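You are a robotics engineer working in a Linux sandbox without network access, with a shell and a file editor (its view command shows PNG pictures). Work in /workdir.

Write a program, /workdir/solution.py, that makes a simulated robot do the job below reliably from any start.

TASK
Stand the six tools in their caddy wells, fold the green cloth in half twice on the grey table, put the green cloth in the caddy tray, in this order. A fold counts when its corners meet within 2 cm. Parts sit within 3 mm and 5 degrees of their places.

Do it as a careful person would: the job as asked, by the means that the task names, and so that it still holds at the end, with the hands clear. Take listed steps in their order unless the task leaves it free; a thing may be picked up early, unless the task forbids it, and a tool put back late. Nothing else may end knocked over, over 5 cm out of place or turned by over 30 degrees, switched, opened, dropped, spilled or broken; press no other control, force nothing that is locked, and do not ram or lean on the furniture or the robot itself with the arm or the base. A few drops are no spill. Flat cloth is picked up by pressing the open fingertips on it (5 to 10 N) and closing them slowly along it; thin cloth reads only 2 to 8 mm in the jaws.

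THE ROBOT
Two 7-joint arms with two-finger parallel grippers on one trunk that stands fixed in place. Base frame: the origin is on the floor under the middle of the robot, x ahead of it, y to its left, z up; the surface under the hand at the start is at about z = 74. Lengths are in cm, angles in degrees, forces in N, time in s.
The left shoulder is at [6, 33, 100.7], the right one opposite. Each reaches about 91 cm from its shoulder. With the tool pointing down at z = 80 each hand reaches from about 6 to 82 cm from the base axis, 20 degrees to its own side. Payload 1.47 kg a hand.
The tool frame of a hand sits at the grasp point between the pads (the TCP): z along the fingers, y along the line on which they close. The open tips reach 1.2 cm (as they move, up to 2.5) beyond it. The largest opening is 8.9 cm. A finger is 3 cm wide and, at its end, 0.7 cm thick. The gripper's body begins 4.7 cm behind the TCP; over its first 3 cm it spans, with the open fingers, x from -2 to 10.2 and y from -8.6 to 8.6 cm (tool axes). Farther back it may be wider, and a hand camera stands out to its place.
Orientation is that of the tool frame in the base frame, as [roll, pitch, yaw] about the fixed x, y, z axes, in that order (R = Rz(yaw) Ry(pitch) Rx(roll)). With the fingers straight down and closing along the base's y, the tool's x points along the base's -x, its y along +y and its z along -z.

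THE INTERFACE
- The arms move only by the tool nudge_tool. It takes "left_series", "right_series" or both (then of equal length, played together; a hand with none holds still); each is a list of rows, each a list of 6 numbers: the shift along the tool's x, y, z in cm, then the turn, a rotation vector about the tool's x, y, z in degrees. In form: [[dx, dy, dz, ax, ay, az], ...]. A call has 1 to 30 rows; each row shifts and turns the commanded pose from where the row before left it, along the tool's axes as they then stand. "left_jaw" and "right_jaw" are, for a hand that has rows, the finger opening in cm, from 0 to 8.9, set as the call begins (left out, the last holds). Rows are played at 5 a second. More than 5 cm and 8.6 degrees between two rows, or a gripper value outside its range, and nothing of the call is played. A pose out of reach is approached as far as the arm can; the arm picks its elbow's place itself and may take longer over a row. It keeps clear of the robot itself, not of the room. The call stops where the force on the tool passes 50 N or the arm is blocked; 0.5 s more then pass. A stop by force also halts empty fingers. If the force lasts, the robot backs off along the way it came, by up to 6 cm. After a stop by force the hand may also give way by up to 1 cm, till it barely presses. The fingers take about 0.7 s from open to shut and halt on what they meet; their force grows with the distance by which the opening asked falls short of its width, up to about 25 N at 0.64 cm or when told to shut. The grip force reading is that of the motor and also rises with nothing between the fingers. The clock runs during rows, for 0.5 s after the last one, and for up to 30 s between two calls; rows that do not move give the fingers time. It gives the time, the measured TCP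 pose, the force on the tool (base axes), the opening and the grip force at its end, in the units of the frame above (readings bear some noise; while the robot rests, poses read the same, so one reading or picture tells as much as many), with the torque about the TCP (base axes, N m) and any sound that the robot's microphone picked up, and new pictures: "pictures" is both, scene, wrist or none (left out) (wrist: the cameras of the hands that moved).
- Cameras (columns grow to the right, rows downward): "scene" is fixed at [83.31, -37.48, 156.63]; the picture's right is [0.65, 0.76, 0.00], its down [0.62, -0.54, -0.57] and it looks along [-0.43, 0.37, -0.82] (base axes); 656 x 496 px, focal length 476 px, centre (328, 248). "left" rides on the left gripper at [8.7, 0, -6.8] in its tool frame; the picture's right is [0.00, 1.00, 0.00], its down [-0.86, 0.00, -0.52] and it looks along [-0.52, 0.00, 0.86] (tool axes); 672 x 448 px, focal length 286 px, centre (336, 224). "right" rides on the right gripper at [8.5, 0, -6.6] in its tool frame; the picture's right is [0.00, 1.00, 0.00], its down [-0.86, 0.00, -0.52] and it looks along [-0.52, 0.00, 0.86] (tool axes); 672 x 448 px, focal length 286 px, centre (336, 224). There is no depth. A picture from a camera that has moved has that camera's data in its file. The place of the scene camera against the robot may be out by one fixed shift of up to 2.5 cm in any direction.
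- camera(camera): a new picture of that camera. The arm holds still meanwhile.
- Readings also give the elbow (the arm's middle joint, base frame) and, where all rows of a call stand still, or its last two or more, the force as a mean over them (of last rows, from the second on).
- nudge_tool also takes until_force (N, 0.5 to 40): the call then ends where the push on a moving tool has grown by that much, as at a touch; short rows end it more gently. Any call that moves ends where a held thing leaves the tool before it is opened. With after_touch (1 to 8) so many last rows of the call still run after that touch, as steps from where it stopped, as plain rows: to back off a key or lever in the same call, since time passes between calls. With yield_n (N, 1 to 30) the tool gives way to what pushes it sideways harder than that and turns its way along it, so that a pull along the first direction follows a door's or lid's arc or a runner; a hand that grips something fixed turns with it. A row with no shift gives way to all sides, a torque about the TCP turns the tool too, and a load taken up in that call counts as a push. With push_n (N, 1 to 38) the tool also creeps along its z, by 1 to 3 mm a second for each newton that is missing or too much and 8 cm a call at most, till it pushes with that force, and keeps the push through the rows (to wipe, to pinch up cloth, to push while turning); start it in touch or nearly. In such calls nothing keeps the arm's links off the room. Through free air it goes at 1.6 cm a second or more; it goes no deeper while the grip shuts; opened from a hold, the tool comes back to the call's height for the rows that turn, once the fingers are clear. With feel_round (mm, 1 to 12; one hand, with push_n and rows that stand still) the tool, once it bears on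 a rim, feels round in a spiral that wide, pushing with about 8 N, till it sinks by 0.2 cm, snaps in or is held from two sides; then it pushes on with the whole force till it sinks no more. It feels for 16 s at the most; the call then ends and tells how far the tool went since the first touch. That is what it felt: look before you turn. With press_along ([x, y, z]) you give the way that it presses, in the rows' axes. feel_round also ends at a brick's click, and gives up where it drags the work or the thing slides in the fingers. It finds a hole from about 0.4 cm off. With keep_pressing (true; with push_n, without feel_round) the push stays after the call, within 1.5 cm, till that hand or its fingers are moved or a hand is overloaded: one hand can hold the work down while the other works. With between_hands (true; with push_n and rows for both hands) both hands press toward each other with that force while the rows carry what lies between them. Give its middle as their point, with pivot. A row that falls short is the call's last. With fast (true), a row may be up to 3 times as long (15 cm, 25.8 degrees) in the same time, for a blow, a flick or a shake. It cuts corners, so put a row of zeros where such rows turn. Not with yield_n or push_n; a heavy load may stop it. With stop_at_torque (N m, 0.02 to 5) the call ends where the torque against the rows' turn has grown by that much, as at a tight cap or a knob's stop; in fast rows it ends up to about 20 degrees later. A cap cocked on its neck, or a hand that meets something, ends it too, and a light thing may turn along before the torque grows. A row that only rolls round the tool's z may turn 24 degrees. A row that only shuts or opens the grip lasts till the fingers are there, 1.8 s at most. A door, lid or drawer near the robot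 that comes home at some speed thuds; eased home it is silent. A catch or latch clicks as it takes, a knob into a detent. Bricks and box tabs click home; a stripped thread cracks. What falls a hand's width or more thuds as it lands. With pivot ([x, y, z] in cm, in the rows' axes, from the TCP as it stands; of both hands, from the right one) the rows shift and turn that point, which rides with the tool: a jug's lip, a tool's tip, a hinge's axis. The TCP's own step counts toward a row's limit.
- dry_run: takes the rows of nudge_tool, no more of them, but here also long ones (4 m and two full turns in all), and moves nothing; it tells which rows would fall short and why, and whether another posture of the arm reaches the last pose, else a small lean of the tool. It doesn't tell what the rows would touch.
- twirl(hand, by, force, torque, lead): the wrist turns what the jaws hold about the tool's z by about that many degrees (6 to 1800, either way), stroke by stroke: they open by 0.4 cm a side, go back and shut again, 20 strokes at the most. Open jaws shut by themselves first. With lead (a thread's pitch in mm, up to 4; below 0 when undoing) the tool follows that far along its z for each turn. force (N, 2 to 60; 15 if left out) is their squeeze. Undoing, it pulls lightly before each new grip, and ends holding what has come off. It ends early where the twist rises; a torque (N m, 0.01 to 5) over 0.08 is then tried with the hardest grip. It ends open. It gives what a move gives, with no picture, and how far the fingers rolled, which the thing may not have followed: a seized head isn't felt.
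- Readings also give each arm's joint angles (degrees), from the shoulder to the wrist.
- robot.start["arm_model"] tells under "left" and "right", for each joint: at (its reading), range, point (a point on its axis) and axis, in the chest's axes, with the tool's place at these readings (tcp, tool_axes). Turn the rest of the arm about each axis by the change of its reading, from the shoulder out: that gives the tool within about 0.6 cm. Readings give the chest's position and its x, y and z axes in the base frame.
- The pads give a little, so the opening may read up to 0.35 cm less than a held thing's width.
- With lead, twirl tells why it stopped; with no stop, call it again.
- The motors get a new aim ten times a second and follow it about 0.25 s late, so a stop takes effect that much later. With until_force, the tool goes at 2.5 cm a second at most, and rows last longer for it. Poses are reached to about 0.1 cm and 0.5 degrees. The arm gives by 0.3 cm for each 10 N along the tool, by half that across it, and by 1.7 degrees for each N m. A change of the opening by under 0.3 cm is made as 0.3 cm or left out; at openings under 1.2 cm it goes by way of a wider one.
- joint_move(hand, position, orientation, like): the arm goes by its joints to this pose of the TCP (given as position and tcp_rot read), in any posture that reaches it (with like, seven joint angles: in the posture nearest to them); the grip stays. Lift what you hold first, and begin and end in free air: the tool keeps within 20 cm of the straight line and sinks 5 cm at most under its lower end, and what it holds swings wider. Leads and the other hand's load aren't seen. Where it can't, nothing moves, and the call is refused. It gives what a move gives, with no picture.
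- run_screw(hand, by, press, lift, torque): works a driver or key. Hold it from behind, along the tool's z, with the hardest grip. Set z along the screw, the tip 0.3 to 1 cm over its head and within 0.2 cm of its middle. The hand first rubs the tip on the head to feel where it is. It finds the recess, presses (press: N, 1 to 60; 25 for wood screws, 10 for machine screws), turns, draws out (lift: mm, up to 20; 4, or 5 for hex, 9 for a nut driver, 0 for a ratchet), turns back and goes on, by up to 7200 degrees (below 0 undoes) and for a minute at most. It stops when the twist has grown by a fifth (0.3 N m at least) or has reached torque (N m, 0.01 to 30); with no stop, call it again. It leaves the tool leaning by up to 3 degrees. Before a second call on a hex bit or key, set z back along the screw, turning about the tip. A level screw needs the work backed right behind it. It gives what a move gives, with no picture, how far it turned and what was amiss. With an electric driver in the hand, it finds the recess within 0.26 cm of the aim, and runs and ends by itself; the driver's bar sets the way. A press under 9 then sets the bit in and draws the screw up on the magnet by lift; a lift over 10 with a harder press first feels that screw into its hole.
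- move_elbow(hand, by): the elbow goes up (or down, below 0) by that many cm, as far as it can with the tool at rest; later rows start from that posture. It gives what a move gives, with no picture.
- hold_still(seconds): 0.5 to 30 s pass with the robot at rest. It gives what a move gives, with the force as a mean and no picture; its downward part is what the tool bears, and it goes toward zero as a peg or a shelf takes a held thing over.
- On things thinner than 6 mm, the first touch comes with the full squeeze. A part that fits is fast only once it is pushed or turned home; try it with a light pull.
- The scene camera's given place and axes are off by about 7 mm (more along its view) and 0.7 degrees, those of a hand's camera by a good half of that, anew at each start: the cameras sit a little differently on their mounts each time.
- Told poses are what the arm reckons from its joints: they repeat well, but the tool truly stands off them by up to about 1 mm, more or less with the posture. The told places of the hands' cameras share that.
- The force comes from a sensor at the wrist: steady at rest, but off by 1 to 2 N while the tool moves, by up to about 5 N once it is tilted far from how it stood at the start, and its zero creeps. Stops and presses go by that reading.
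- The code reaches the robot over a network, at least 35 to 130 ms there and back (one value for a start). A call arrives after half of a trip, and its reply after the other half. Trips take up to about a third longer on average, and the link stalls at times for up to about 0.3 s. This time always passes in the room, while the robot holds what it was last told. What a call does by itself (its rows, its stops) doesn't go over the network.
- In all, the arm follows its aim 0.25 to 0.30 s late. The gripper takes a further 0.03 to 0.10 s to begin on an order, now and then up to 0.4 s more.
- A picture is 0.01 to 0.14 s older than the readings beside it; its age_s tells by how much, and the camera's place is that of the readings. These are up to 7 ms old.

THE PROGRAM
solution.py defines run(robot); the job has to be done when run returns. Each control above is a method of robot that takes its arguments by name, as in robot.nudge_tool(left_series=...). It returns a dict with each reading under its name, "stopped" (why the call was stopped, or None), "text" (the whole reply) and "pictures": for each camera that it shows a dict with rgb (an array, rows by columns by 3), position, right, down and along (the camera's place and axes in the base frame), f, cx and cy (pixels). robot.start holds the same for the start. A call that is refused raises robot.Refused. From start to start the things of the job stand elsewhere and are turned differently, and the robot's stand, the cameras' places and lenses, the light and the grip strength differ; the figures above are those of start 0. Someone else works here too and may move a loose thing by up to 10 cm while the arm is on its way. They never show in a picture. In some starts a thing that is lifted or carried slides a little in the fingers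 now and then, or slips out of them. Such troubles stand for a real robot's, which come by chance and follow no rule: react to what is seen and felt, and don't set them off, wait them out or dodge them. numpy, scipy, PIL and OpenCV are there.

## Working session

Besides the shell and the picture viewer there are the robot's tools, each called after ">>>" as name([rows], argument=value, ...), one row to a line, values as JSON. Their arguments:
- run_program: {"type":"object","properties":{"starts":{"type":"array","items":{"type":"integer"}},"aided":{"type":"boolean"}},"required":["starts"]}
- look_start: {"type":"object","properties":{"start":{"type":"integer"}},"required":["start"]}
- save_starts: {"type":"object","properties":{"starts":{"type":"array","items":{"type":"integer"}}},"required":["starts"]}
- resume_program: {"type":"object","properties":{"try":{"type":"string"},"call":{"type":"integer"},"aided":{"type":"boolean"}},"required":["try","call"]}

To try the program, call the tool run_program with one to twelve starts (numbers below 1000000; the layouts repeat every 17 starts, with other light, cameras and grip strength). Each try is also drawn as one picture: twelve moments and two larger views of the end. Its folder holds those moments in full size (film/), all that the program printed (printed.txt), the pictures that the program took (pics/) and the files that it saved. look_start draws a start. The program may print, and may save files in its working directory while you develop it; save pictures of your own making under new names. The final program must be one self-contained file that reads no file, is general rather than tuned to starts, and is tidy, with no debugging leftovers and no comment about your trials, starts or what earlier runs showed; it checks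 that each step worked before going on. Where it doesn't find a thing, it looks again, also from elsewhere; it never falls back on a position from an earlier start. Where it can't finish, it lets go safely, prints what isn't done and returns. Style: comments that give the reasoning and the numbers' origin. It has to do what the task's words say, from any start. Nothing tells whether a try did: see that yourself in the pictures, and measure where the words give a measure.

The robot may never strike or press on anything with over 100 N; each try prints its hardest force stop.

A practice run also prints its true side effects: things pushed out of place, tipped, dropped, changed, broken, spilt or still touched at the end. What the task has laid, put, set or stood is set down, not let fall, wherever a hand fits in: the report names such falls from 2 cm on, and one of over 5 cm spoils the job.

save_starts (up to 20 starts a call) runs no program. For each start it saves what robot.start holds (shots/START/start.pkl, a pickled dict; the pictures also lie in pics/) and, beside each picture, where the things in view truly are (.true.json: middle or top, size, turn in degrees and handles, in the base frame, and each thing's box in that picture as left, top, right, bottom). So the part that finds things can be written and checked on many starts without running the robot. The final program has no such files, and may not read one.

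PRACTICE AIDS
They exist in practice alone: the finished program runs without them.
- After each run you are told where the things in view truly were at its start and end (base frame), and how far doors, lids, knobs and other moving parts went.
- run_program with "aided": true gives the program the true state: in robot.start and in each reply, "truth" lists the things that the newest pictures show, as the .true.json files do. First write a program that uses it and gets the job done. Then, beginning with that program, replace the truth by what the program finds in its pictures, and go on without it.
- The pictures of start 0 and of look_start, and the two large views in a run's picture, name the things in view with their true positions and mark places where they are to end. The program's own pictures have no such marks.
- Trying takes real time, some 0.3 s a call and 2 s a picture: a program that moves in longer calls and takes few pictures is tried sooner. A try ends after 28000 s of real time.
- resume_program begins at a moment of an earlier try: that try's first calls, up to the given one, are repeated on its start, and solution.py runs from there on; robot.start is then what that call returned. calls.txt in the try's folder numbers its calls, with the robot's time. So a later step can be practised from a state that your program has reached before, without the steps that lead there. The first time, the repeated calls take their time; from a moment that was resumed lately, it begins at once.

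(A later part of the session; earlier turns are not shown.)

>>> run_program(starts=[0,1,2,3,4,5,6,7,8,9,10,11], aided=true)

```text
start 0: the program ran to its end; ended at 791 s after 304 calls; force stops 0; side effects: none; picture: runs/029_start0/film.png
truly, at the start (base frame, cm): putty pot middle [41.5, 10.2, 76.9], turned -91.0 degrees; lens fluid bottle middle [42.1, 17.2, 77.4], turned -91.0 degrees; air blower middle [32.6, 14.3, 79.8], turned -91.0 degrees; red lens brush middle [32.2, 20.8, 78.8], turned -91.0 degrees; screen spray middle [33.0, 7.6, 79.5], turned -91.0 degrees; swab tube middle [41.2, 22.5, 78.5], turned -91.0 degrees; green cloth middle [52.0, -23.1, 75.6], its own corners [[56.9, -13.6, 74.1], [49.6, -18.9, 74.1], [45.6, -36.6, 74.1], [61.5, -19.9, 74.1]], 27% lying open; grey table top [63.5, -37.2, 74.0], turned -90.0 degrees; caddy tray top [37.4, 14.8, 74.4], turned -91.0 degrees; cleaning caddy middle [42.4, 14.7, 75.2], turned -91.0 degrees; thumb nut middle [51.3, 44.2, 83.6], turned -90.0 degrees; scrap tray middle [53.5, 35.5, 75.2], turned -90.0 degrees; battery cell middle [51.3, 47.1, 78.1], turned -90.0 degrees; contact lid middle [51.3, 50.5, 82.2], turned -90.0 degrees; cell frame middle [51.3, 50.5, 81.0], turned -90.0 degrees; scorched cell middle [51.3, 49.4, 78.1], turned -90.0 degrees
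truly, at the end (base frame, cm): putty pot middle [54.5, 8.6, 76.9], turned -91.0 degrees; lens fluid bottle middle [49.6, 21.0, 77.4], turned -121.0 degrees; air blower middle [54.6, 15.0, 79.8], turned -91.0 degrees; red lens brush middle [49.6, 15.0, 78.8], turned -91.0 degrees; screen spray middle [54.8, 20.9, 79.5], turned -86.0 degrees; swab tube middle [49.5, 8.7, 78.5], turned -91.0 degrees; green cloth middle [42.1, -27.2, 74.3], its own corners [[26.8, -11.1, 74.9], [27.6, -39.9, 74.1], [57.2, -43.4, 74.6], [52.5, -14.7, 75.6]], 95% lying open; grey table top [63.5, -37.2, 74.0], turned -90.0 degrees; caddy tray top [37.4, 14.9, 74.4], turned -91.0 degrees; cleaning caddy middle [42.4, 14.8, 75.2], turned -91.0 degrees
[]
END the cloth won't lie as it should

start 1: the program ran to its end; ended at 685 s after 281 calls; force stops 0; side effects: none; picture: runs/029_start1/film.png
truly, at the start (base frame, cm): putty pot middle [45.2, 3.5, 76.9], turned 52.0 degrees; lens fluid bottle middle [40.5, -1.7, 77.4], turned 52.0 degrees; air blower middle [49.8, -5.2, 79.8], turned 52.0 degrees; red lens brush middle [46.2, -10.6, 78.8], turned 52.0 degrees; screen spray middle [53.5, 0.4, 79.5], turned 52.0 degrees; swab tube middle [38.0, -6.5, 78.5], turned 52.0 degrees; green cloth middle [36.2, -38.8, 76.1], its own corners [[42.7, -30.0, 74.1], [33.1, -36.1, 74.1], [27.5, -49.4, 74.1], [42.8, -38.8, 74.2]], 19% lying open; grey table top [58.5, -47.2, 74.0], turned -90.0 degrees; caddy tray top [45.7, -2.7, 74.4], turned 52.0 degrees; cleaning caddy middle [41.8, 0.4, 75.2], turned 52.0 degrees; thumb nut middle [46.3, 34.2, 83.6], turned -90.0 degrees; scrap tray middle [48.5, 25.5, 75.2], turned -90.0 degrees; battery cell middle [46.3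, 37.1, 78.1], turned -90.0 degrees; contact lid middle [46.3, 40.5, 82.2], turned -90.0 degrees; cell frame middle [46.3, 40.5, 81.0], turned -90.0 degrees; powerpack base middle [46.3, 40.5, 79.0], turned -90.0 degrees
truly, at the end (base frame, cm): green cloth middle [38.4, -35.5, 74.3], its own corners [[54.5, -50.7, 75.0], [49.4, -23.5, 74.5], [22.0, -24.3, 74.1], [23.5, -50.7, 74.9]], 94% lying open; grey table top [58.5, -47.2, 74.0], turned -90.0 degrees; caddy tray top [45.7, -2.6, 74.4], turned 52.0 degrees; cleaning caddy middle [41.8, 0.5, 75.2], turned 52.0 degrees
[]
END the cloth won't lie as it should

start 2: the program ran to its end; ended at 607 s after 243 calls; force stops 0; side effects: none; picture: runs/029_start2/film.png
truly, at the start (base frame, cm): putty pot middle [38.2, 14.7, 76.9], turned 87.0 degrees; lens fluid bottle middle [37.2, 7.7, 77.4], turned 87.0 degrees; air blower middle [46.9, 10.1, 79.8], turned 87.0 degrees; red lens brush middle [47.0, 3.6, 78.8], turned 87.0 degrees; screen spray middle [46.8, 16.8, 79.5], turned 87.0 degrees; swab tube middle [37.9, 2.4, 78.5], turned 87.0 degrees; green cloth middle [44.5, -22.7, 75.7], its own corners [[51.0, -13.9, 74.2], [42.4, -20.2, 74.1], [34.7, -29.7, 74.1], [54.2, -20.1, 74.1]], 25% lying open; grey table top [58.5, -42.2, 74.0], turned -90.0 degrees; caddy tray top [42.1, 9.9, 74.4], turned 87.0 degrees; cleaning caddy middle [37.1, 10.2, 75.2], turned 87.0 degrees; thumb nut middle [46.3, 39.2, 83.6], turned -90.0 degrees; scrap tray middle [48.5, 30.5, 75.2], turned -90.0 degrees; contact lid middle [46.3, 45.5, 82.2], turned -90.0 degrees; battery cell middle [46.3, 42.1, 78.1], turned -90.0 degrees; cell frame middle [46.3, 45.5, 81.0], turned -90.0 degrees
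truly, at the end (base frame, cm): putty pot middle [24.6, 17.0, 78.1], turned 90.0 degrees; lens fluid bottle middle [29.6, 4.2, 77.4], turned 41.0 degrees; air blower middle [24.9, 10.5, 79.8], turned 86.0 degrees; red lens brush middle [29.9, 10.2, 78.8], turned 86.0 degrees; screen spray middle [24.4, 4.5, 79.5], turned 86.0 degrees; swab tube middle [30.3, 16.7, 78.5], turned 86.0 degrees; green cloth middle [38.1, -28.3, 74.3], its own corners [[45.4, -44.2, 74.2], [44.2, -13.7, 74.3], [45.6, -12.6, 74.7], [44.3, -40.7, 74.5]], 50% lying open; grey table top [58.5, -42.2, 74.0], turned -90.0 degrees; caddy tray top [42.1, 9.9, 74.4], turned 87.0 degrees; cleaning caddy middle [37.1, 10.2, 75.2], turned 87.0 degrees; thumb nut middle [46.3, 39.2, 83.6], turned -90.0 degrees; scrap tray middle [48.5, 30.5, 75.2], turned -90.0 degrees; contact lid middle [46.3, 45.5, 82.2], turned -90.0 degrees; powerpack base middle [46.3, 45.5, 79.0], turned -90.0 degrees
setback ng left the tool; the commanded pose is now the measured one 20
[]
END the cloth won't lie as it should

start 3: the program ran to its end; ended at 377 s after 157 calls; force stops 0; side effects: none; picture: runs/029_start3/film.png
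truly, at the start (base frame, cm): putty pot middle [44.9, 8.7, 76.9], turned 94.0 degrees; lens fluid bottle middle [44.9, 1.7, 77.4], turned 94.0 degrees; air blower middle [54.1, 5.4, 79.8], turned 94.0 degrees; red lens brush middle [55.1, -1.0, 78.8], turned 94.0 degrees; screen spray middle [53.1, 12.1, 79.5], turned 94.0 degrees; swab tube middle [46.3, -3.5, 78.5], turned 94.0 degrees; green cloth middle [39.2, -26.8, 75.6], its own corners [[46.1, -18.1, 74.1], [37.2, -22.1, 74.1], [29.3, -36.1, 74.1], [47.8, -25.8, 74.2]], 25% lying open; grey table top [58.5, -42.2, 74.0], turned -90.0 degrees; caddy tray top [49.4, 4.6, 74.4], turned 94.0 degrees; cleaning caddy middle [44.4, 4.2, 75.2], turned 94.0 degrees; scrap tray middle [48.5, 30.5, 75.2], turned -90.0 degrees; thumb nut middle [46.3, 39.2, 83.6], turned -90.0 degrees; battery cell middle [46.3, 42.1, 78.1], turned -90.0 degrees; contact lid middle [46.3, 45.5, 82.2], turned -90.0 degrees; cell frame middle [46.3, 45.5, 81.0], turned -90.0 degrees; powerpack base middle [46.3, 45.5, 79.0], turned -90.0 degrees
truly, at the end (base frame, cm): putty pot middle [31.8, 9.3, 76.9], turned 94.0 degrees; lens fluid bottle middle [37.8, -2.7, 77.4], turned 49.0 degrees; air blower middle [32.3, 2.9, 79.8], turned 94.0 degrees; red lens brush middle [37.3, 3.3, 78.8], turned 94.0 degrees; screen spray middle [32.7, -3.1, 79.5], turned 95.0 degrees; swab tube middle [36.8, 9.6, 78.5], turned 94.0 degrees; green cloth middle [37.3, -28.0, 74.2], its own corners [[43.4, -11.6, 74.3], [45.4, -43.1, 74.9], [44.9, -43.9, 74.1], [44.0, -12.8, 74.1]], 51% lying open; grey table top [58.5, -42.2, 74.0], turned -90.0 degrees; caddy tray top [49.4, 4.6, 74.4], turned 94.0 degrees; cleaning caddy middle [44.4, 4.2, 75.2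], turned 94.0 degrees; scrap tray middle [48.5, 30.5, 75.2], turned -90.0 degrees
[]
END the cloth won't lie as it should

start 4: the program ran to its end; ended at 568 s after 229 calls; force stops 0; side effects: none; picture: runs/029_start4/film.png
truly, at the start (base frame, cm): putty pot middle [38.0, -3.3, 76.9], turned -171.0 degrees; lens fluid bottle middle [45.0, -2.7, 77.4], turned -171.0 degrees; air blower middle [40.5, 6.2, 79.8], turned -171.0 degrees; red lens brush middle [46.9, 7.7, 78.8], turned -171.0 degrees; screen spray middle [34.0, 4.7, 79.5], turned -171.0 degrees; swab tube middle [50.1, -0.9, 78.5], turned -171.0 degrees; green cloth middle [44.2, -34.0, 75.8], its own corners [[51.1, -27.5, 74.1], [42.3, -30.9, 74.1], [36.5, -44.6, 74.1], [52.9, -31.3, 74.1]], 21% lying open; grey table top [63.5, -52.2, 74.0], turned -90.0 degrees; caddy tray top [41.8, 1.6, 74.4], turned -171.0 degrees; cleaning caddy middle [42.6, -3.4, 75.2], turned -171.0 degrees; thumb nut middle [51.3, 29.2, 83.6], turned -90.0 degrees; scrap tray middle [53.5, 20.5, 75.2], turned -90.0 degrees; battery cell middle [51.3, 32.1, 78.1], turned -90.0 degrees; contact lid middle [51.3, 35.5, 82.2], turned -90.0 degrees; cell frame middle [51.3, 35.5, 81.0], turned -90.0 degrees; scorched cell middle [51.3, 34.4, 78.1], turned -90.0 degrees
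truly, at the end (base frame, cm): putty pot middle [38.6, -16.3, 76.9], turned -171.0 degrees; lens fluid bottle middle [49.9, -9.5, 77.4], turned -132.0 degrees; air blower middle [44.9, -15.4, 79.8], turned -171.0 degrees; red lens brush middle [44.0, -10.4, 78.8], turned -170.0 degrees; screen spray middle [50.8, -14.4, 79.5], turned -171.0 degrees; swab tube middle [37.7, -11.4, 78.5], turned -171.0 degrees; green cloth middle [39.4, -37.6, 74.8], its own corners [[47.8, -22.6, 74.1], [26.5, -35.6, 74.1], [28.6, -35.9, 74.1], [37.2, -31.2, 74.2]], 32% lying open; caddy tray top [41.7, 1.6, 74.4], turned -171.0 degrees; cleaning caddy middle [42.5, -3.4, 75.2], turned -171.0 degrees; thumb nut middle [51.3, 29.2, 83.6], turned -90.0 degrees; contact lid middle [51.3, 35.5, 82.2], turned -90.0 degrees; scrap tray middle [53.5, 20.5, 75.2], turned -90.0 degrees; cell frame middle [51.3, 35.5, 81.0], turned -90.0 degrees; thumb nut middle [51.3, 41.8, 83.6], turned -90.0 degrees; powerpack base middle [51.3, 35.5, 79.0], turned -90.0 degrees
[]
END the cloth won't lie as it should

start 5: the program ran to its end; ended at 405 s after 166 calls; force stops 0; side effects: none; picture: runs/029_start5/film.png
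truly, at the start (base frame, cm): putty pot middle [39.1, -3.0, 76.9], turned -87.0 degrees; lens fluid bottle middle [39.3, 4.0, 77.4], turned -87.0 degrees; air blower middle [29.9, 0.6, 79.8], turned -87.0 degrees; red lens brush middle [29.1, 7.0, 78.8], turned -87.0 degrees; screen spray middle [30.7, -6.1, 79.5], turned -87.0 degrees; swab tube middle [38.1, 9.2, 78.5], turned -87.0 degrees; green cloth middle [39.4, -24.9, 76.0], its own corners [[46.9, -17.4, 74.6], [37.9, -21.9, 74.1], [34.9, -37.3, 74.1], [45.3, -22.1, 74.1]], 23% lying open; grey table top [58.5, -42.2, 74.0], turned -90.0 degrees; caddy tray top [34.7, 1.3, 74.4], turned -87.0 degrees; cleaning caddy middle [39.7, 1.5, 75.2], turned -87.0 degrees; scrap tray middle [48.5, 30.5, 75.2], turned -90.0 degrees; thumb nut middle [46.3, 39.2, 83.6], turned -90.0 degrees; battery cell middle [46.3, 42.1, 78.1], turned -90.0 degrees; contact lid middle [46.3, 45.5, 82.2], turned -90.0 degrees; cell frame middle [46.3, 45.5, 81.0], turned -90.0 degrees
truly, at the end (base frame, cm): putty pot middle [52.1, -3.9, 76.9], turned -88.0 degrees; lens fluid bottle middle [46.5, 8.3, 77.4], turned -133.0 degrees; air blower middle [51.8, 2.4, 79.8], turned -87.0 degrees; red lens brush middle [46.8, 2.3, 78.8], turned -87.0 degrees; screen spray middle [51.5, 8.4, 79.5], turned -87.0 degrees; swab tube middle [47.1, -4.2, 78.5], turned -94.0 degrees; green cloth middle [38.1, -29.9, 74.3], its own corners [[45.4, -14.1, 74.4], [45.2, -45.5, 74.9], [45.3, -46.0, 74.1], [45.2, -14.2, 74.2]], 50% lying open; grey table top [58.5, -42.2, 74.0], turned -90.0 degrees; caddy tray top [34.7, 1.3, 74.4], turned -87.0 degrees; cleaning caddy middle [39.7, 1.5, 75.2], turned -87.0 degrees; thumb nut middle [46.3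, 39.2, 83.6], turned -90.0 degrees; scrap tray middle [48.5, 30.5, 75.2], turned -90.0 degrees; contact lid middle [46.3, 45.5, 82.2], turned -90.0 degrees; cell frame middle [46.3, 45.5, 81.0], turned -90.0 degrees; powerpack base middle [46.3, 45.5, 79.0], turned -90.0 degrees; thumb nut middle [46.3, 51.8, 83.6], turned -90.0 degrees
[]
END the cloth won't lie as it should

start 6: the program ran to its end; ended at 695 s after 291 calls; force stops 0; side effects: none; picture: runs/029_start6/film.png
truly, at the start (base frame, cm): putty pot middle [44.4, 12.8, 76.9], turned 122.0 degrees; lens fluid bottle middle [47.6, 6.6, 77.4], turned 122.0 degrees; air blower middle [54.1, 14.2, 79.8], turned 122.0 degrees; red lens brush middle [58.0, 8.9, 78.8], turned 122.0 degrees; screen spray middle [50.2, 19.6, 79.5], turned 122.0 degrees; swab tube middle [51.3, 2.6, 78.5], turned 122.0 degrees; green cloth middle [44.3, -29.9, 75.6], its own corners [[51.2, -20.2, 74.1], [43.2, -25.9, 74.1], [33.8, -39.2, 74.1], [49.8, -34.7, 74.1]], 24% lying open; grey table top [63.5, -42.2, 74.0], turned -90.0 degrees; caddy tray top [50.3, 11.2, 74.4], turned 122.0 degrees; cleaning caddy middle [46.1, 8.6, 75.2], turned 122.0 degrees; thumb nut middle [51.3, 39.2, 83.6], turned -90.0 degrees; scrap tray middle [53.5, 30.5, 75.2], turned -90.0 degrees; battery cell middle [51.3, 42.1, 78.1], turned -90.0 degrees; contact lid middle [51.3, 45.5, 82.2], turned -90.0 degrees; cell frame middle [51.3, 45.5, 81.0], turned -90.0 degrees; scorched cell middle [51.3, 44.4, 78.1], turned -90.0 degrees
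truly, at the end (base frame, cm): putty pot middle [32.6, 7.1, 76.9], turned 122.0 degrees; lens fluid bottle middle [43.4, -0.6, 77.4], turned 160.0 degrees; air blower middle [36.0, 1.7, 79.8], turned 122.0 degrees; red lens brush middle [40.2, 4.4, 78.8], turned 122.0 degrees; screen spray middle [39.2, -3.3, 79.5], turned 122.0 degrees; swab tube middle [36.7, 9.9, 78.5], turned 121.0 degrees; green cloth middle [41.2, -28.2, 74.3], its own corners [[48.3, -12.1, 74.1], [48.4, -43.2, 74.6], [48.5, -44.3, 74.2], [48.1, -12.7, 74.1]], 50% lying open; grey table top [63.5, -42.2, 74.0], turned -90.0 degrees; caddy tray top [50.3, 11.2, 74.4], turned 122.0 degrees; cleaning caddy middle [46.1, 8.6, 75.2], turned 122.0 degrees
[]
END the cloth won't lie as it should

start 7: the program ran to its end; ended at 564 s after 227 calls; force stops 0; side effects: none; picture: runs/029_start7/film.png
truly, at the start (base frame, cm): putty pot middle [45.5, 17.9, 76.9], turned 88.0 degrees; lens fluid bottle middle [44.7, 10.9, 77.4], turned 88.0 degrees; air blower middle [54.3, 13.5, 79.8], turned 88.0 degrees; red lens brush middle [54.6, 7.0, 78.8], turned 88.0 degrees; screen spray middle [54.1, 20.2, 79.5], turned 88.0 degrees; swab tube middle [45.5, 5.5, 78.5], turned 88.0 degrees; green cloth middle [40.6, -21.8, 76.0], its own corners [[46.8, -15.1, 74.5], [37.4, -18.1, 74.1], [34.9, -33.4, 74.1], [48.5, -22.4, 74.1]], 22% lying open; grey table top [58.5, -32.2, 74.0], turned -90.0 degrees; caddy tray top [49.5, 13.2, 74.4], turned 88.0 degrees; cleaning caddy middle [44.5, 13.4, 75.2], turned 88.0 degrees; scrap tray middle [48.5, 40.5, 75.2], turned -90.0 degrees; thumb nut middle [46.3, 49.2, 83.6], turned -90.0 degrees; battery cell middle [46.3, 52.1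, 78.1], turned -90.0 degrees; contact lid middle [46.3, 55.5, 82.2], turned -90.0 degrees; cell frame middle [46.3, 55.5, 81.0], turned -90.0 degrees
truly, at the end (base frame, cm): putty pot middle [32.4, 19.9, 76.9], turned 88.0 degrees; lens fluid bottle middle [37.1, 7.4, 77.4], turned 43.0 degrees; air blower middle [32.2, 13.4, 79.8], turned 88.0 degrees; red lens brush middle [37.3, 13.4, 78.8], turned 88.0 degrees; screen spray middle [32.1, 7.5, 79.5], turned 90.0 degrees; swab tube middle [37.5, 19.7, 78.5], turned 89.0 degrees; green cloth middle [33.9, -17.1, 75.6], its own corners [[43.5, -14.7, 74.3], [42.9, -17.2, 75.2], [43.4, -21.7, 74.2], [41.6, -14.1, 74.1]], 18% lying open; grey table top [58.5, -32.2, 74.0], turned -90.0 degrees; caddy tray top [49.5, 13.2, 74.4], turned 88.0 degrees; cleaning caddy middle [44.5, 13.4, 75.2], turned 88.0 degrees; scrap tray middle [48.5, 40.5, 75.2], turned -90.0 degrees; thumb nut middle [46.3, 49.2, 83.6], turned -90.0 degrees
[]
END the cloth won't lie as it should

start 8: the program ran to its end; ended at 511 s after 201 calls; force stops 0; side effects: none; picture: runs/029_start8/film.png
truly, at the start (base frame, cm): putty pot middle [45.4, 12.5, 76.9], turned 91.0 degrees; lens fluid bottle middle [45.1, 5.5, 77.4], turned 91.0 degrees; air blower middle [54.5, 8.7, 79.8], turned 91.0 degrees; red lens brush middle [55.1, 2.2, 78.8], turned 91.0 degrees; screen spray middle [53.8, 15.4, 79.5], turned 91.0 degrees; swab tube middle [46.2, 0.2, 78.5], turned 91.0 degrees; green cloth middle [42.6, -32.7, 75.7], its own corners [[46.6, -23.7, 74.1], [37.8, -29.6, 74.1], [32.4, -40.9, 74.1], [48.3, -34.6, 74.7]], 26% lying open; grey table top [58.5, -47.2, 74.0], turned -90.0 degrees; caddy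 tray top [49.7, 8.1, 74.4], turned 91.0 degrees; cleaning caddy middle [44.7, 8.0, 75.2], turned 91.0 degrees; thumb nut middle [46.3, 34.2, 83.6], turned -90.0 degrees; scrap tray middle [48.5, 25.5, 75.2], turned -90.0 degrees; contact lid middle [46.3, 40.5, 82.2], turned -90.0 degrees; cell frame middle [46.3, 40.5, 81.0], turned -90.0 degrees; powerpack base middle [46.3, 40.5, 79.0], turned -90.0 degrees; thumb nut middle [46.3, 46.8, 83.6], turned -90.0 degrees
truly, at the end (base frame, cm): putty pot middle [32.4, 13.7, 76.9], turned 91.0 degrees; lens fluid bottle middle [37.6, 1.4, 77.4], turned 122.0 degrees; air blower middle [32.5, 7.4, 79.8], turned 92.0 degrees; red lens brush middle [37.5, 7.4, 78.8], turned 91.0 degrees; screen spray middle [32.7, 1.3, 79.5], turned 92.0 degrees; swab tube middle [37.3, 13.8, 78.5], turned 92.0 degrees; green cloth middle [51.6, -27.3, 74.5], its own corners [[60.8, -12.5, 74.2], [57.5, -38.7, 74.1], [55.8, -42.1, 74.1], [58.6, -13.5, 74.6]], 49% lying open; grey table top [58.5, -47.2, 74.0], turned -90.0 degrees; caddy tray top [49.7, 8.1, 74.4], turned 91.0 degrees; cleaning caddy middle [44.7, 8.0, 75.2], turned 91.0 degrees; scrap tray middle [48.5, 25.5, 75.2], turned -90.0 degrees; thumb nut middle [46.3, 34.2, 83.6], turned -90.0 degrees; orange t-shirt middle [83.7, -47.9, 78.4], its own corners (two of the hem, then the upper outer ends) [[74.3, -48.7, 74.3], [84.7, -46.1, 74.2], [75.6, -60.8, 75.2], [76.8, -42.0, 74.1]], the middle of its top edge [94.7, -51.1, 74.5], 12% lying open; battery cell middle [46.3, 37.1, 78.1], turned -90.0 degrees
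[]
END the cloth won't lie as it should

start 9: the program ran to its end; ended at 712 s after 273 calls; force stops 0; side effects: none; picture: runs/029_start9/film.png
truly, at the start (base frame, cm): putty pot middle [38.2, 2.9, 76.9], turned 152.0 degrees; lens fluid bottle middle [44.2, -0.8, 77.4], turned 152.0 degrees; air blower middle [46.0, 9.0, 79.8], turned 152.0 degrees; red lens brush middle [52.0, 6.5, 78.8], turned 152.0 degrees; screen spray middle [39.8, 11.7, 79.5], turned 152.0 degrees; swab tube middle [49.4, -2.3, 78.5], turned 152.0 degrees; green cloth middle [42.0, -30.6, 75.6], its own corners [[47.5, -22.4, 74.1], [38.0, -27.1, 74.1], [32.3, -38.1, 74.1], [48.2, -32.2, 74.5]], 23% lying open; grey table top [58.5, -47.2, 74.0], turned -90.0 degrees; caddy tray top [44.2, 4.6, 74.4], turned 152.0 degrees; cleaning caddy middle [41.9, 0.1, 75.2], turned 152.0 degrees; thumb nut middle [46.3, 34.2, 83.6], turned -90.0 degrees; scrap tray middle [48.5, 25.5, 75.2], turned -90.0 degrees; battery cell middle [46.3, 37.1, 78.1], turned -90.0 degrees; contact lid middle [46.3, 40.5, 82.2], turned -90.0 degrees; cell frame middle [46.3, 40.5, 81.0], turned -90.0 degrees; powerpack base middle [46.3, 40.5, 79.0], turned -90.0 degrees
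truly, at the end (base frame, cm): putty pot middle [31.0, -8.0, 76.9], turned 152.0 degrees; lens fluid bottle middle [44.4, -9.3, 77.4], turned -170.0 degrees; air blower middle [36.6, -10.9, 79.8], turned 137.0 degrees; red lens brush middle [39.0, -6.4, 78.8], turned 153.0 degrees; screen spray middle [41.9, -13.7, 79.5], turned 153.0 degrees; swab tube middle [33.3, -3.6, 78.5], turned 152.0 degrees; green cloth middle [38.2, -37.2, 74.2], its own corners [[52.2, -21.8, 74.2], [52.4, -49.5, 74.1], [23.3, -53.8, 74.7], [22.3, -22.3, 74.4]], 97% lying open; caddy tray top [44.2, 4.5, 74.4], turned 153.0 degrees; cleaning caddy middle [41.9, 0.1, 75.2], turned 153.0 degrees
[]
END the cloth won't lie as it should

start 10: the program ran to its end; ended at 728 s after 308 calls; force stops 0; side effects: none; picture: runs/029_start10/film.png
truly, at the start (base frame, cm): putty pot middle [42.8, 1.6, 76.9], turned -78.0 degrees; lens fluid bottle middle [41.8, 8.6, 77.4], turned -78.0 degrees; air blower middle [33.2, 3.6, 79.8], turned -78.0 degrees; red lens brush middle [31.3, 9.8, 78.8], turned -78.0 degrees; screen spray middle [35.1, -2.8, 79.5], turned -78.0 degrees; swab tube middle [39.7, 13.5, 78.5], turned -78.0 degrees; green cloth middle [41.6, -29.6, 75.9], its own corners [[47.8, -20.5, 74.1], [38.5, -25.6, 74.1], [31.4, -38.1, 74.1], [44.3, -30.0, 74.2]], 21% lying open; grey table top [58.5, -42.2, 74.0], turned -90.0 degrees; caddy tray top [37.8, 5.1, 74.4], turned -78.0 degrees; cleaning caddy middle [42.7, 6.2, 75.2], turned -78.0 degrees; thumb nut middle [46.3, 39.2, 83.6], turned -90.0 degrees; scrap tray middle [48.5, 30.5, 75.2], turned -90.0 degrees; orange t-shirt middle [83.7, -42.9, 78.4], its own corners (two of the hem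, then the upper outer ends) [[74.3, -43.7, 74.3], [84.7, -41.1, 74.2], [75.6, -55.8, 75.2], [76.8, -37.0, 74.1]], the middle of its top edge [94.7, -46.1, 74.5], 12% lying open
truly, at the end (base frame, cm): putty pot middle [55.8, 2.9, 76.9], turned -77.0 degrees; lens fluid bottle middle [48.2, 14.0, 77.4], turned -115.0 degrees; air blower middle [54.4, 9.1, 79.8], turned -78.0 degrees; red lens brush middle [49.6, 8.0, 78.8], turned -77.0 degrees; screen spray middle [53.2, 14.9, 79.5], turned -78.0 degrees; swab tube middle [50.9, 1.8, 78.5], turned -85.0 degrees; green cloth middle [37.5, -33.8, 75.1], its own corners [[34.8, -34.9, 74.1], [46.1, -31.5, 74.1], [45.1, -30.0, 74.3], [35.1, -22.0, 75.6]], 30% lying open; grey table top [58.5, -42.2, 74.0], turned -90.0 degrees; caddy tray top [37.7, 5.1, 74.4], turned -78.0 degrees; cleaning caddy middle [42.6, 6.2, 75.2], turned -78.0 degrees; scrap tray middle [48.5, 30.5, 75.2], turned -90.0 degrees
[]
END the cloth won't lie as it should

start 11: the program ran to its end; ended at 755 s after 303 calls; force stops 0; side effects: none; picture: runs/029_start11/film.png
truly, at the start (base frame, cm): putty pot middle [41.2, 14.5, 76.9], turned 105.0 degrees; lens fluid bottle middle [42.5, 7.6, 77.4], turned 105.0 degrees; air blower middle [50.9, 12.9, 79.8], turned 105.0 degrees; red lens brush middle [53.0, 6.8, 78.8], turned 105.0 degrees; screen spray middle [48.7, 19.3, 79.5], turned 105.0 degrees; swab tube middle [44.8, 2.7, 78.5], turned 105.0 degrees; green cloth middle [42.4, -24.7, 75.7], its own corners [[51.2, -17.4, 74.2], [42.1, -21.3, 74.1], [31.2, -32.2, 74.1], [48.6, -29.1, 74.1]], 20% lying open; grey table top [58.5, -42.2, 74.0], turned -90.0 degrees; caddy tray top [46.4,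 11.2, 74.4], turned 105.0 degrees; cleaning caddy middle [41.6, 10.0, 75.2], turned 105.0 degrees; thumb nut middle [46.3, 39.2, 83.6], turned -90.0 degrees; scrap tray middle [48.5, 30.5, 75.2], turned -90.0 degrees; contact lid middle [46.3, 45.5, 82.2], turned -90.0 degrees; battery cell middle [46.3, 42.1, 78.1], turned -90.0 degrees; cell frame middle [46.3, 45.5, 81.0], turned -90.0 degrees; scorched cell middle [46.3, 44.4, 78.1], turned -90.0 degrees
truly, at the end (base frame, cm): putty pot middle [28.2, 12.8, 76.9], turned 104.0 degrees; lens fluid bottle middle [36.3, 1.9, 77.4], turned 135.0 degrees; air blower middle [29.8, 6.4, 79.8], turned 105.0 degrees; red lens brush middle [34.7, 7.7, 78.8], turned 105.0 degrees; screen spray middle [31.4, 0.7, 79.5], turned 106.0 degrees; swab tube middle [33.0, 13.9, 78.5], turned 105.0 degrees; green cloth middle [44.9, -25.6, 74.2], its own corners [[29.3, -10.9, 75.3], [57.6, -12.4, 74.1], [61.1, -41.1, 74.1], [30.1, -41.0, 75.1]], 97% lying open; grey table top [58.5, -42.2, 74.0], turned -90.0 degrees; caddy tray top [46.4, 11.2, 74.4], turned 105.0 degrees; orange t-shirt middle [83.7, -42.9, 78.4], its own corners (two of the hem, then the upper outer ends) [[74.3, -43.7, 74.3], [84.7, -41.1, 74.2], [75.6, -55.8, 75.2], [76.8, -37.0, 74.1]], the middle of its top edge [94.7, -46.1, 74.5], 12% lying open; cleaning caddy middle [41.5, 10.0, 75.2], turned 105.0 degrees
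[]
END the cloth won't lie as it should
```

```bash
cd /workdir && cat dev/sum2.sh && bash dev/sum2.sh 029 | cut -c1-230
```

```text
for d in runs/$1_*; do echo "--- ${d#runs/} $(grep 'work area' $d/log.txt | head -1 | cut -c10-19) $(grep -m1 LAND $d/log.txt)"; sed -n '/work area/,$p' $d/log.txt | grep -E '^== |STRETCH|SETBACK|PINCH|GRIP|DRAG|FETCH|  ears|^\*\*' | awk '/== spread/{printf "%s a%s#%s |",e,$3,$4;e="";next} /ears/{e=" "$2" "$3" "$4" "$5;next} /STRETCH/{printf "(%.0f %s%s)\n",$2,$6,$5;next} /SETBACK/{printf "SB:%s\n",substr($0,9,60);next} /PINCH/{if($4<9)printf "%s%s%s%s ",$2,$3,$4,($10>0?"L"$10:"");next} /GRIP/{printf "[%s %s] ",$4,$5;next} /^==/{gsub(/  +/," ");gsub(/, /,",");printf "\n %s ",$0;next} {gsub(/  +/," ");printf "%s ",$0}'; echo; done | grep -v '^$' | sed -E 's/([0-9]\.[0-9])[0-9]+([] ])/\1\2/g'
--- 029_start0  28.0 -11 
 a259#85 |lA3.5 rC2.8 [0.1 0.2] [0.3 ] (39 tips-1)
 a465#110 |lA4.3 rD1.9 [0.3 0.2] (21 side1)
 A0.5/0.6 B0.1/0.4 C0.7/0.2 D3.0/0.8 a948#129 |lD3.9 rC4.3 [0.2 0.1] [0.2 ] (21 side-1)
 A1.4/0.3 B0.1/0.2 C0.7/0.3 D2.7/0.7 a944#155 |lA4.3 rB3.4 [0.5 0.2] (21 side1)
 A1.3/0.5 B0.3/0.2 C0.7/0.3 D2.4/0.6 a956#174 |lD3.1 rC4.8 [0.4 0.2] (20 side-1)
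 A2.1/1.1 B0.2/0.3 C0.7/0.3 D2.7/0.8 a941#193 |lA3.0 rB4.4 [0.3 0.3] (21 side1)
 A0.9/0.2 B0.2/0.2 C0.9/0.4 D2.3/1.0 a947#212 |lA3.5L8 rB4.6 [0.3 0.3] (21 side1)
 A0.9/0.2 B0.2/0.2 C0.8/0.4 D2.6/0.8 a956#231 |lA3.5L8 rB4.6 [0.2 0.2] (21 side1)
 A1.0/0.2 B0.3/0.2 C0.7/0.3 D2.7/0.6 a961#250 |lA3.7L8 rB4.5 [0.2 0.4] (21 side1)
 A1.3/0.3 B0.4/0.1 C0.7/0.3 D2.7/0.6 a964#269 |lD0.7 rC2.8 [0.2 0.2] (26 tips1)
 a796#287 |lA3.5 rB4.7 [0.2 0.3] (21 side-1)
--- 029_start1  25 -19.6 
 a186#84 |lA2.7L8 rC3.6 [0.5 0.2] (23 tips1)
 A0.1/0.0 B0.4/0.3 C5.3/1.5 D4.5/4.0 a854#102 |lA4.2 rB3.4 [0.3 0.2] (21 side-1)
 A0.3/0.2 B0.6/0.4 C0.5/0.1 D1.4/0.7 a992#121 |lA4.3 rB4.2 [0.2 0.2] (21 side-1)
 A0.2/0.2 B0.5/0.4 C0.3/0.1 D1.5/0.8 a993#140 |[0.2 0.2] ** hang 0.2 MEET [0.4, 2.0, 28.9, 29.3, 30.2, 30.6] [[2.5, 29.5, -13.9], [-0.8, -0.5, -14.4], [-0.7, -0.9, -14.4], [2.4, 28.2, -12.4]] 155 
 == fold1 502 [16.1 31.8 0.6] MEET [0.6,2.3,29.8,30.4,31.7,32.3] [-31.9 -20.4] 161 [0.5 ] ** hang 0.2 MEET [3.9, 4.0, 4.3, 8.2, 10.3, 11.1] [[2.7, -0.4, -17.2], [0.1, -8.2, -17.4], [6.7, -0.5, -15.5], [3.7, 1.8, -14.2]] 176 
 == fold2 303 [23.3 15.8 3.8] MEET [3.9,4.3,7.1,9.2,11.4,13.0] [-36.4 -23.1] 181  a305#182 |lA3.2 [0.2 0.3] (27 tips1)
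 a638#200 |lA3.0L14 rB3.2 [0.2 0.2] (21 side-1)
 A0.4/0.3 B3.8/1.0 C0.4/0.1 D1.2/0.7 a964#219 |lD2.6 rA4.5 [0.3 0.0] [0.2 ] (21 side-1)
 A0.4/0.2 B3.8/1.3 C0.1/0.1 D0.7/0.3 a991#245 |lC4.4 rD3.6 [0.4 0.2] (21 side-1)
 A0.4/0.0 B3.7/1.0 C0.2/0.1 D0.7/0.3 a990#264 |lC4.3 rD4.1 [0.3 0.2] (21 side-1)
--- 029_start10  25 -11 
 a206#84 |lA3.4 rC5.4 [0.0 0.5] [0.3 ] (20 tips1)
 a626#109 |lB3.8 rC4.3 [0.2 0.2] (21 side-1)
 A0.7/0.4 B1.2/1.1 C0.4/0.5 D3.4/1.7 a976#128 |lA4.1 rB3.9 [0.3 0.2] (21 side-1)
 A0.3/0.4 B1.3/1.1 C0.4/0.3 D3.2/1.6 a979#147 |lD2.1 rC3.3 [0.2 0.3] (22 side1)
 A0.4/0.5 B0.8/0.7 C0.6/0.1 D3.3/1.6 a962#166 |lA4.4 rB3.1 [0.4 0.2] (21 side-1)
 A0.4/0.6 B0.4/0.4 C0.3/0.2 D3.2/1.4 a967#185 |lA4.0 rB4.4 [0.2 0.1] [0.2 ] (21 side-1)
 A0.3/0.4 B0.4/0.4 C0.6/0.2 D3.3/1.5 a991#211 |lA4.3 rB4.3 [0.2 0.2] (21 side-1)
 A0.3/0.4 B0.4/0.4 C0.4/0.2 D3.6/1.7 a991#230 |lD2.6 rA3.6 [0.4 0.2] (21 side-1)
 A0.7/0.7 B0.3/0.2 C0.6/0.2 D3.9/2.0 a990#249 |lC4.7 rB3.9 [0.2 0.2] (20 side1)
 A0.7/0.7 B0.3/0.1 C0.3/0.2 D3.6/1.7 a980#268 |[0.9 0.2] ** hang 0.2 MEET [0.5, 2.9, 28.0, 28.5, 30.7, 31.2] [[0.5, -1.0, -14.4], [0.5, -0.5, -14.3], [0.3, 30.2, -12.8], [0.9, 27.4, -12.4]] 283 
 == fold1 502 [16.0 32.1 1.1] MEET [0.5,3.8,28.2,28.7,31.6,32.1] [ 32.4 -12.4] 289 [0.9 ] ** hang 0.9 MEET [2.5, 5.7, 6.1, 12.5, 14.7, 16.2] [[-2.2, -12.6, -16.6], [6.8, -1.4, -13.3], [6.7, 0.8, -14.5], [1.3, -0.6, -15.8]] 304 
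--- 029_start11  25 -11 
 a192#84 |lA3.6 rC2.7 [0.0 0.2] [0.1 ] [0.4 ] (22 tips1)
 a553#114 |lA2.0 rB3.3 [0.4 0.2] (25 tips1)
 a474#132 |lD4.4 rC2.9 [0.1 0.2] (22 tips1)
 a700#150 |lA2.9 rB2.9 [0.6 0.0] [0.2 ] (23 tips1)
 a604#174 |lD2.5 rC2.2 [0.2 0.2] (26 tips1)
 a692#192 |lA2.9 rB2.9 [0.3 0.2] (23 tips1)
 a663#210 |lD1.6 rC2.6 [0.2 0.3] (21 side-1)
 A0.7/0.4 B0.6/0.4 C0.6/0.3 D1.2/0.1 a979#229 |lA3.8 rB3.6 [0.4 0.2] (21 side1)
 A1.1/0.4 B0.6/0.2 C0.6/0.4 D1.2/0.0 a982#248 |lD3.0 rC3.8 [0.3 0.2] (22 side-1)
 A0.9/0.4 B4.2/2.2 C0.6/0.3 D0.6/0.2 a990#267 |lA2.9 rD3.5 [0.2 0.3] (20 side-1)
 A0.5/0.3 B3.6/1.9 C0.5/0.3 D1.0/0.5 a986#286 |lB3.3 rC2.9 [0.2 0.2] (21 side1)
--- 029_start2  25 -11 
 a238#80 |lA3.6 rC3.1 [0.2 0.2] (34 tips-1)
 a546#99 |lA4.4 rB3.5 [0.2 0.2] (20 side1)
 A0.5/0.7 B2.1/1.2 C0.4/0.3 D0.4/0.3 a974#118 |lD3.6 rC4.3 [0.2 0.2] (21 side-1)
 A0.5/0.6 B2.1/1.2 C0.1/0.2 D0.3/0.3 a995#137 |lA4.0 rD4.2 [0.2 0.2] (21 side-1)
 A0.2/0.3 B2.0/1.2 C0.5/0.3 D3.3/1.9 a989#156 |lB1.5 rC5.4 [0.2 0.2] (21 side1)
 A0.3/0.3 B1.7/1.1 C2.0/0.1 D3.4/2.0 a976#175 |lB2.9 rA4.8 [0.3 0.2] (20 side-1)
 A0.8/0.5 B1.5/0.9 C0.2/0.3 D3.5/2.0 a975#194 |lC3.3 rD3.6 [0.1 0.2] [0.2 ] (21 side1)
 A0.6/0.4 B1.1/0.8 C0.4/0.5 D3.5/0.8 a973#220 |[0.2 0.6] ** hang 0.2 MEET [1.9, 4.2, 25.7, 27.4, 29.4, 31.0] [[-0.5, -1.0, -14.6], [0.5, 28.4, -13.5], [0.6, 30.0, -14.5], [0.1, 2.7, -12.7]] 235 SB:the right arm doesn't get there
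SB:the right arm doesn't get there
SB:the right arm doesn't get there
--- 029_start3  25 -11 
 a242#84 |lB3.1 rC2.9 [0.3 0.6] (31 tips-1)
 a537#104 | DRAG [ 0. -3.]  a553#111 |lA4.4 rB3.6 [0.2 0.2] (21 side1)
 A0.3/0.4 B0.3/0.3 C0.6/0.3 D0.3/0.2 a977#130 |[0.9 0.4] ** hang 0.2 MEET [1.6, 2.1, 29.9, 30.7, 30.8, 31.7] [[0.8, 30.1, -13.0], [0.2, -0.6, -14.5], [-1.1, -1.5, -14.1], [-1.0, 29.3, -13.6]] 145 SB:the right arm doesn't get there
SB:the right arm doesn't get there
SB:the right arm doesn't get there
SB:the right arm doesn't get there
SB:the right arm doesn't get there
SB:the right arm doesn't get there
SB:the right arm doesn't get there
--- 029_start4  28.0 -24. 
 a206#85 |lB3.8 rC3.5 [0.2 0.2] (21 tips1)
 a787#103 | DRAG [-1.5 -3. ]  a846#110 | DRAG [-3. -3.]  A0.2/0.1 B0.4/0.2 C0.3/0.4 D10.3/8.4 a876#117 |lA4.2 rB3.6 [0.2 0.2] (21 side-1)
 A0.5/0.2 B0.8/0.4 C0.0/0.5 D1.3/0.3 a972#136 |lA4.3 rB4.3 [0.2 0.2] (21 side-1)
 A0.7/0.1 B0.7/0.4 C0.1/0.4 D0.3/0.2 a976#155 |[0.2 0.2] ** hang 0.2 MEET [1.0, 1.5, 30.5, 30.9, 31.0, 31.4] [[1.4, 30.0, -13.3], [-0.2, -0.8, -14.5], [0.6, -1.4, -14.6], [2.7, 29.5, -12.7]] 170 
 == fold1 495 [16.2 31.5 0.9 ] MEET [0.7,1.2,30.8,31.4,31.7,32.3] [ 7.4 36.7] 176 [0.5 ] ** hang 0.2 MEET [2.5, 2.8, 3.1, 4.0, 5.8, 6.8] [[5.5, 2.4, -17.4], [6.5, 1.5, -14.6], [9.5, 1.6, -11.9], [4.9, 3.4, -14.9]] 191 
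 == fold2 283 [19.9 16.6 2.9] MEET [2.8,2.8,3.4,5.5,5.5,7.9] [ 6.7 44.1] 196  a284#197 | DRAG [-6. 13.5] rB8.2  a285#204 |lB2.5 [0.2 0.2] (16 tips1)
 a307#222 | DRAG [-18. 3.] rC4.6 
--- 029_start5  25 -12.3 
 a230#82 |lD4.7 rC2.9 [0.5 0.2] (38 tips-1)
 a485#101 |lA4.0 rB1.8 [0.6 0.2] (22 side1)
 A0.8/0.9 B0.1/0.1 C0.6/0.4 D0.5/0.6 a965#120 |lD3.3 rC4.2 [0.2 0.2] (21 side-1)
 A0.1/0.3 B0.2/0.2 C0.4/0.1 D0.4/0.3 a997#139 |[0.2 0.3] ** hang 0.2 MEET [0.9, 2.5, 30.8, 31.1, 31.1, 31.5] [[1.5, 29.8, -14.3], [0.5, -1.3, -14.3], [-0.3, -1.6, -14.6], [-1.0, 29.5, -14.4]] 154 SB:the right arm doesn't get there
SB:the right arm doesn't get there
SB:the right arm doesn't get there
SB:the right arm doesn't get there
SB:the right arm doesn't get there
SB:the right arm doesn't get there
SB:the right arm doesn't get there
--- 029_start6  28.0 -11. 
 a228#83 |lA3.5 rC2.7 [0.0 0.2] [0.2 ] (32 tips-1)
 a493#110 |lA3.7 rB2.3 [0.1 0.2] [0.3 ] (21 side1)
 a765#136 |lA5.1 [0.6 0.2] (21 side-1)
 a804#155 |lB4.0 rC4.4 [0.2 0.2] (21 side1)
 A1.5/0.3 B0.6/0.6 C0.0/0.2 D0.6/0.6 a963#174 |lA3.9 rD3.0 [0.2 0.2] (23 side-1)
 A0.5/0.4 B0.4/0.5 C0.1/0.3 D1.0/0.4 a984#193 |[0.2 1.0] ** hang 1.0 MEET [1.7, 1.9, 29.6, 30.8, 31.1, 32.3] [[-0.2, 30.4, -14.2], [0.6, 28.9, -14.1], [0.5, -1.9, -13.3], [-0.7, -0.7, -14.2]] 208 
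 == fold1 509 [15.9 32.1 1. ] MEET [1.5,2.0,29.9,31.3,31.4,32.7] [-28.6 24.4] 214 [0.2 ] ** hang 0.2 MEET [1.3, 2.9, 3.1, 15.1, 15.8, 16.5] [[6.1, 1.2, -16.9], [7.3, 0.6, -14.1], [6.5, -0.4, -14.5], [-3.8, -11.1, -17.4]] 229 
 == fold2 302 [22.8 15.8 3.6] MEET [0.5,12.2,12.5,12.5,12.9,14.5] [-33.6 27.6] 234  a301#235 |lA4.6 [0.5 0.2] (25 tips1)
 a620#253 |lD4.3 rC4.3 [0.2 0.2] (21 side-1)
 A0.3/0.1 B0.3/0.5 C0.3/0.2 D0.5/0.4 a979#272 |[0.4 0.2] ** hang 0.2 MEET [0.7, 1.3, 30.1, 30.6, 31.1, 31.6] [[-0.6, 30.1, -14.1], [0.1, -0.5, -14.4], [-0.7, -1.5, -14.7], [-0.9, 29.6, -13.8]] 287 
--- 029_start7  25 -11 
 a215#88 |lA3.6 rC3.1 [0.2 0.2] (37 tips-1)
 a478#107 |lD1.9L8 rC4.0 [0.4 0.7] (21 side1)
 A0.4/0.3 B0.9/0.7 C0.6/0.4 D0.4/0.4 a973#126 |lA4.4 rB3.3 [0.2 0.2] (21 side-1)
 A1.7/0.8 B1.7/1.0 C0.5/0.1 D0.2/0.2 a943#145 |lD4.0 rC4.5 [0.2 0.2] (21 side1)
 A0.6/0.3 B1.3/0.9 C0.3/0.1 D0.4/0.3 a995#164 |[1.0 0.2] ** hang 0.2 MEET [1.1, 1.5, 29.8, 30.0, 31.0, 31.2] [[0.8, 29.9, -14.4], [-0.4, 0.1, -13.7], [0.2, -1.1, -14.4], [1.3, 30.1, -13.4]] 179 
 == fold1 501 [16.0 31.7 0.3] MEET [1.2,1.7,29.9,30.4,31.0,31.5] [-41.6 5.7] 185 [0.5 ] ** hang 0.5 MEET [1.0, 1.5, 2.2, 2.6, 2.8, 3.6] [[6.2, 2.7, -14.8], [6.3, 0.6, -14.2], [7.8, 0.5, -14.2], [5.2, 2.9, -14.8]] 200 
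 == fold2 260 [16.2 16.2 0.5] MEET [0.9,1.3,1.4,1.8,2.1,2.8] [-49.9 5.3] 205 [0.9 ] SB:the right arm doesn't get there
 == fold2 176 [12.1 18.7 4.9] MEET [2.0,2.7,3.5,4.6,7.0,7.8] [-30.1 10.0] 221  a172#222 |SB:the left arm doesn't get there
 a172#224 |SB:the left arm doesn't get there
 a172#226 |SB:the left arm doesn't get there
--- 029_start8  25 -11 
 a249#84 |lA3.1 rC3.2 [0.2 0.2] (26 tips1)
 a663#102 |lA3.8 rB3.6 [0.2 0.2] (21 side-1)
 A0.2/0.3 B0.1/0.5 C0.5/0.1 D0.9/0.2 a978#121 |lD3.5 rC4.2 [0.6 0.2] (21 side1)
 A0.3/0.1 B0.1/0.4 C0.4/0.1 D0.4/0.1 a1000#140 |[0.8 0.3] ** hang 0.2 MEET [2.0, 3.1, 29.9, 31.0, 31.1, 32.3] [[-0.2, 30.6, -14.8], [-0.6, -0.5, -15.9], [0.5, -1.7, -13.3], [0.3, 29.3, -13.4]] 155 
 == fold1 528 [16.8 32.3 1.8 ] MEET [2.0,3.6,27.7,29.1,31.3,32.7] [-35.7 7.3] 161  a530#162 |lD2.5 rB3.2 [0.1 0.2] [0.6 ] (21 side1)
 a496#188 |SB:the left arm doesn't get there
 a497#191 |SB:the left arm doesn't get there
 a497#194 |SB:the left arm doesn't get there
 a497#197 |SB:the left arm doesn't get there
 a497#200 |SB:the left arm doesn't get there
--- 029_start9  25 -21.2 
 a223#84 |lA3.5 rC2.9 [0.3 0.2] (24 tips1)
 a546#103 |lD2.8L22 rB2.9 [0.3 0.0] [0.2 ] (35 tips-1)
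 a647#129 | DRAG [1.5 7.5] rA6.1  a665#136 |lC3.8L22 rB3.5 [0.2 0.4] (21 side1)
 A3.1/1.0 B1.9/1.7 C2.0/0.9 D2.9/0.7 a870#155 |lC2.3L28 rB3.5 [0.2 0.2] (21 side1)
 A2.5/0.4 B2.1/1.7 C1.5/1.0 D2.7/0.9 a879#174 |lC2.8L28 rB3.2 [0.3 0.3] (21 side1)
 A2.1/0.6 B3.0/2.2 C0.6/0.6 D2.7/0.8 a886#193 |lD2.0 rA3.1 [0.2 0.8] (20 tips1)
 a789#211 | DRAG [-1.5 -1.5] rB4.2  a801#218 |lD5.2L18 rA3.3 [0.2 0.4] (22 side1)
 a819#237 |lC2.7 rB4.5 [0.2 0.2] (21 side-1)
 A1.0/0.0 B4.1/1.9 C0.4/0.3 D0.4/0.2 a987#256 |lD4.3L2 rC4.2 [0.2 0.2] (21 side-1)
```

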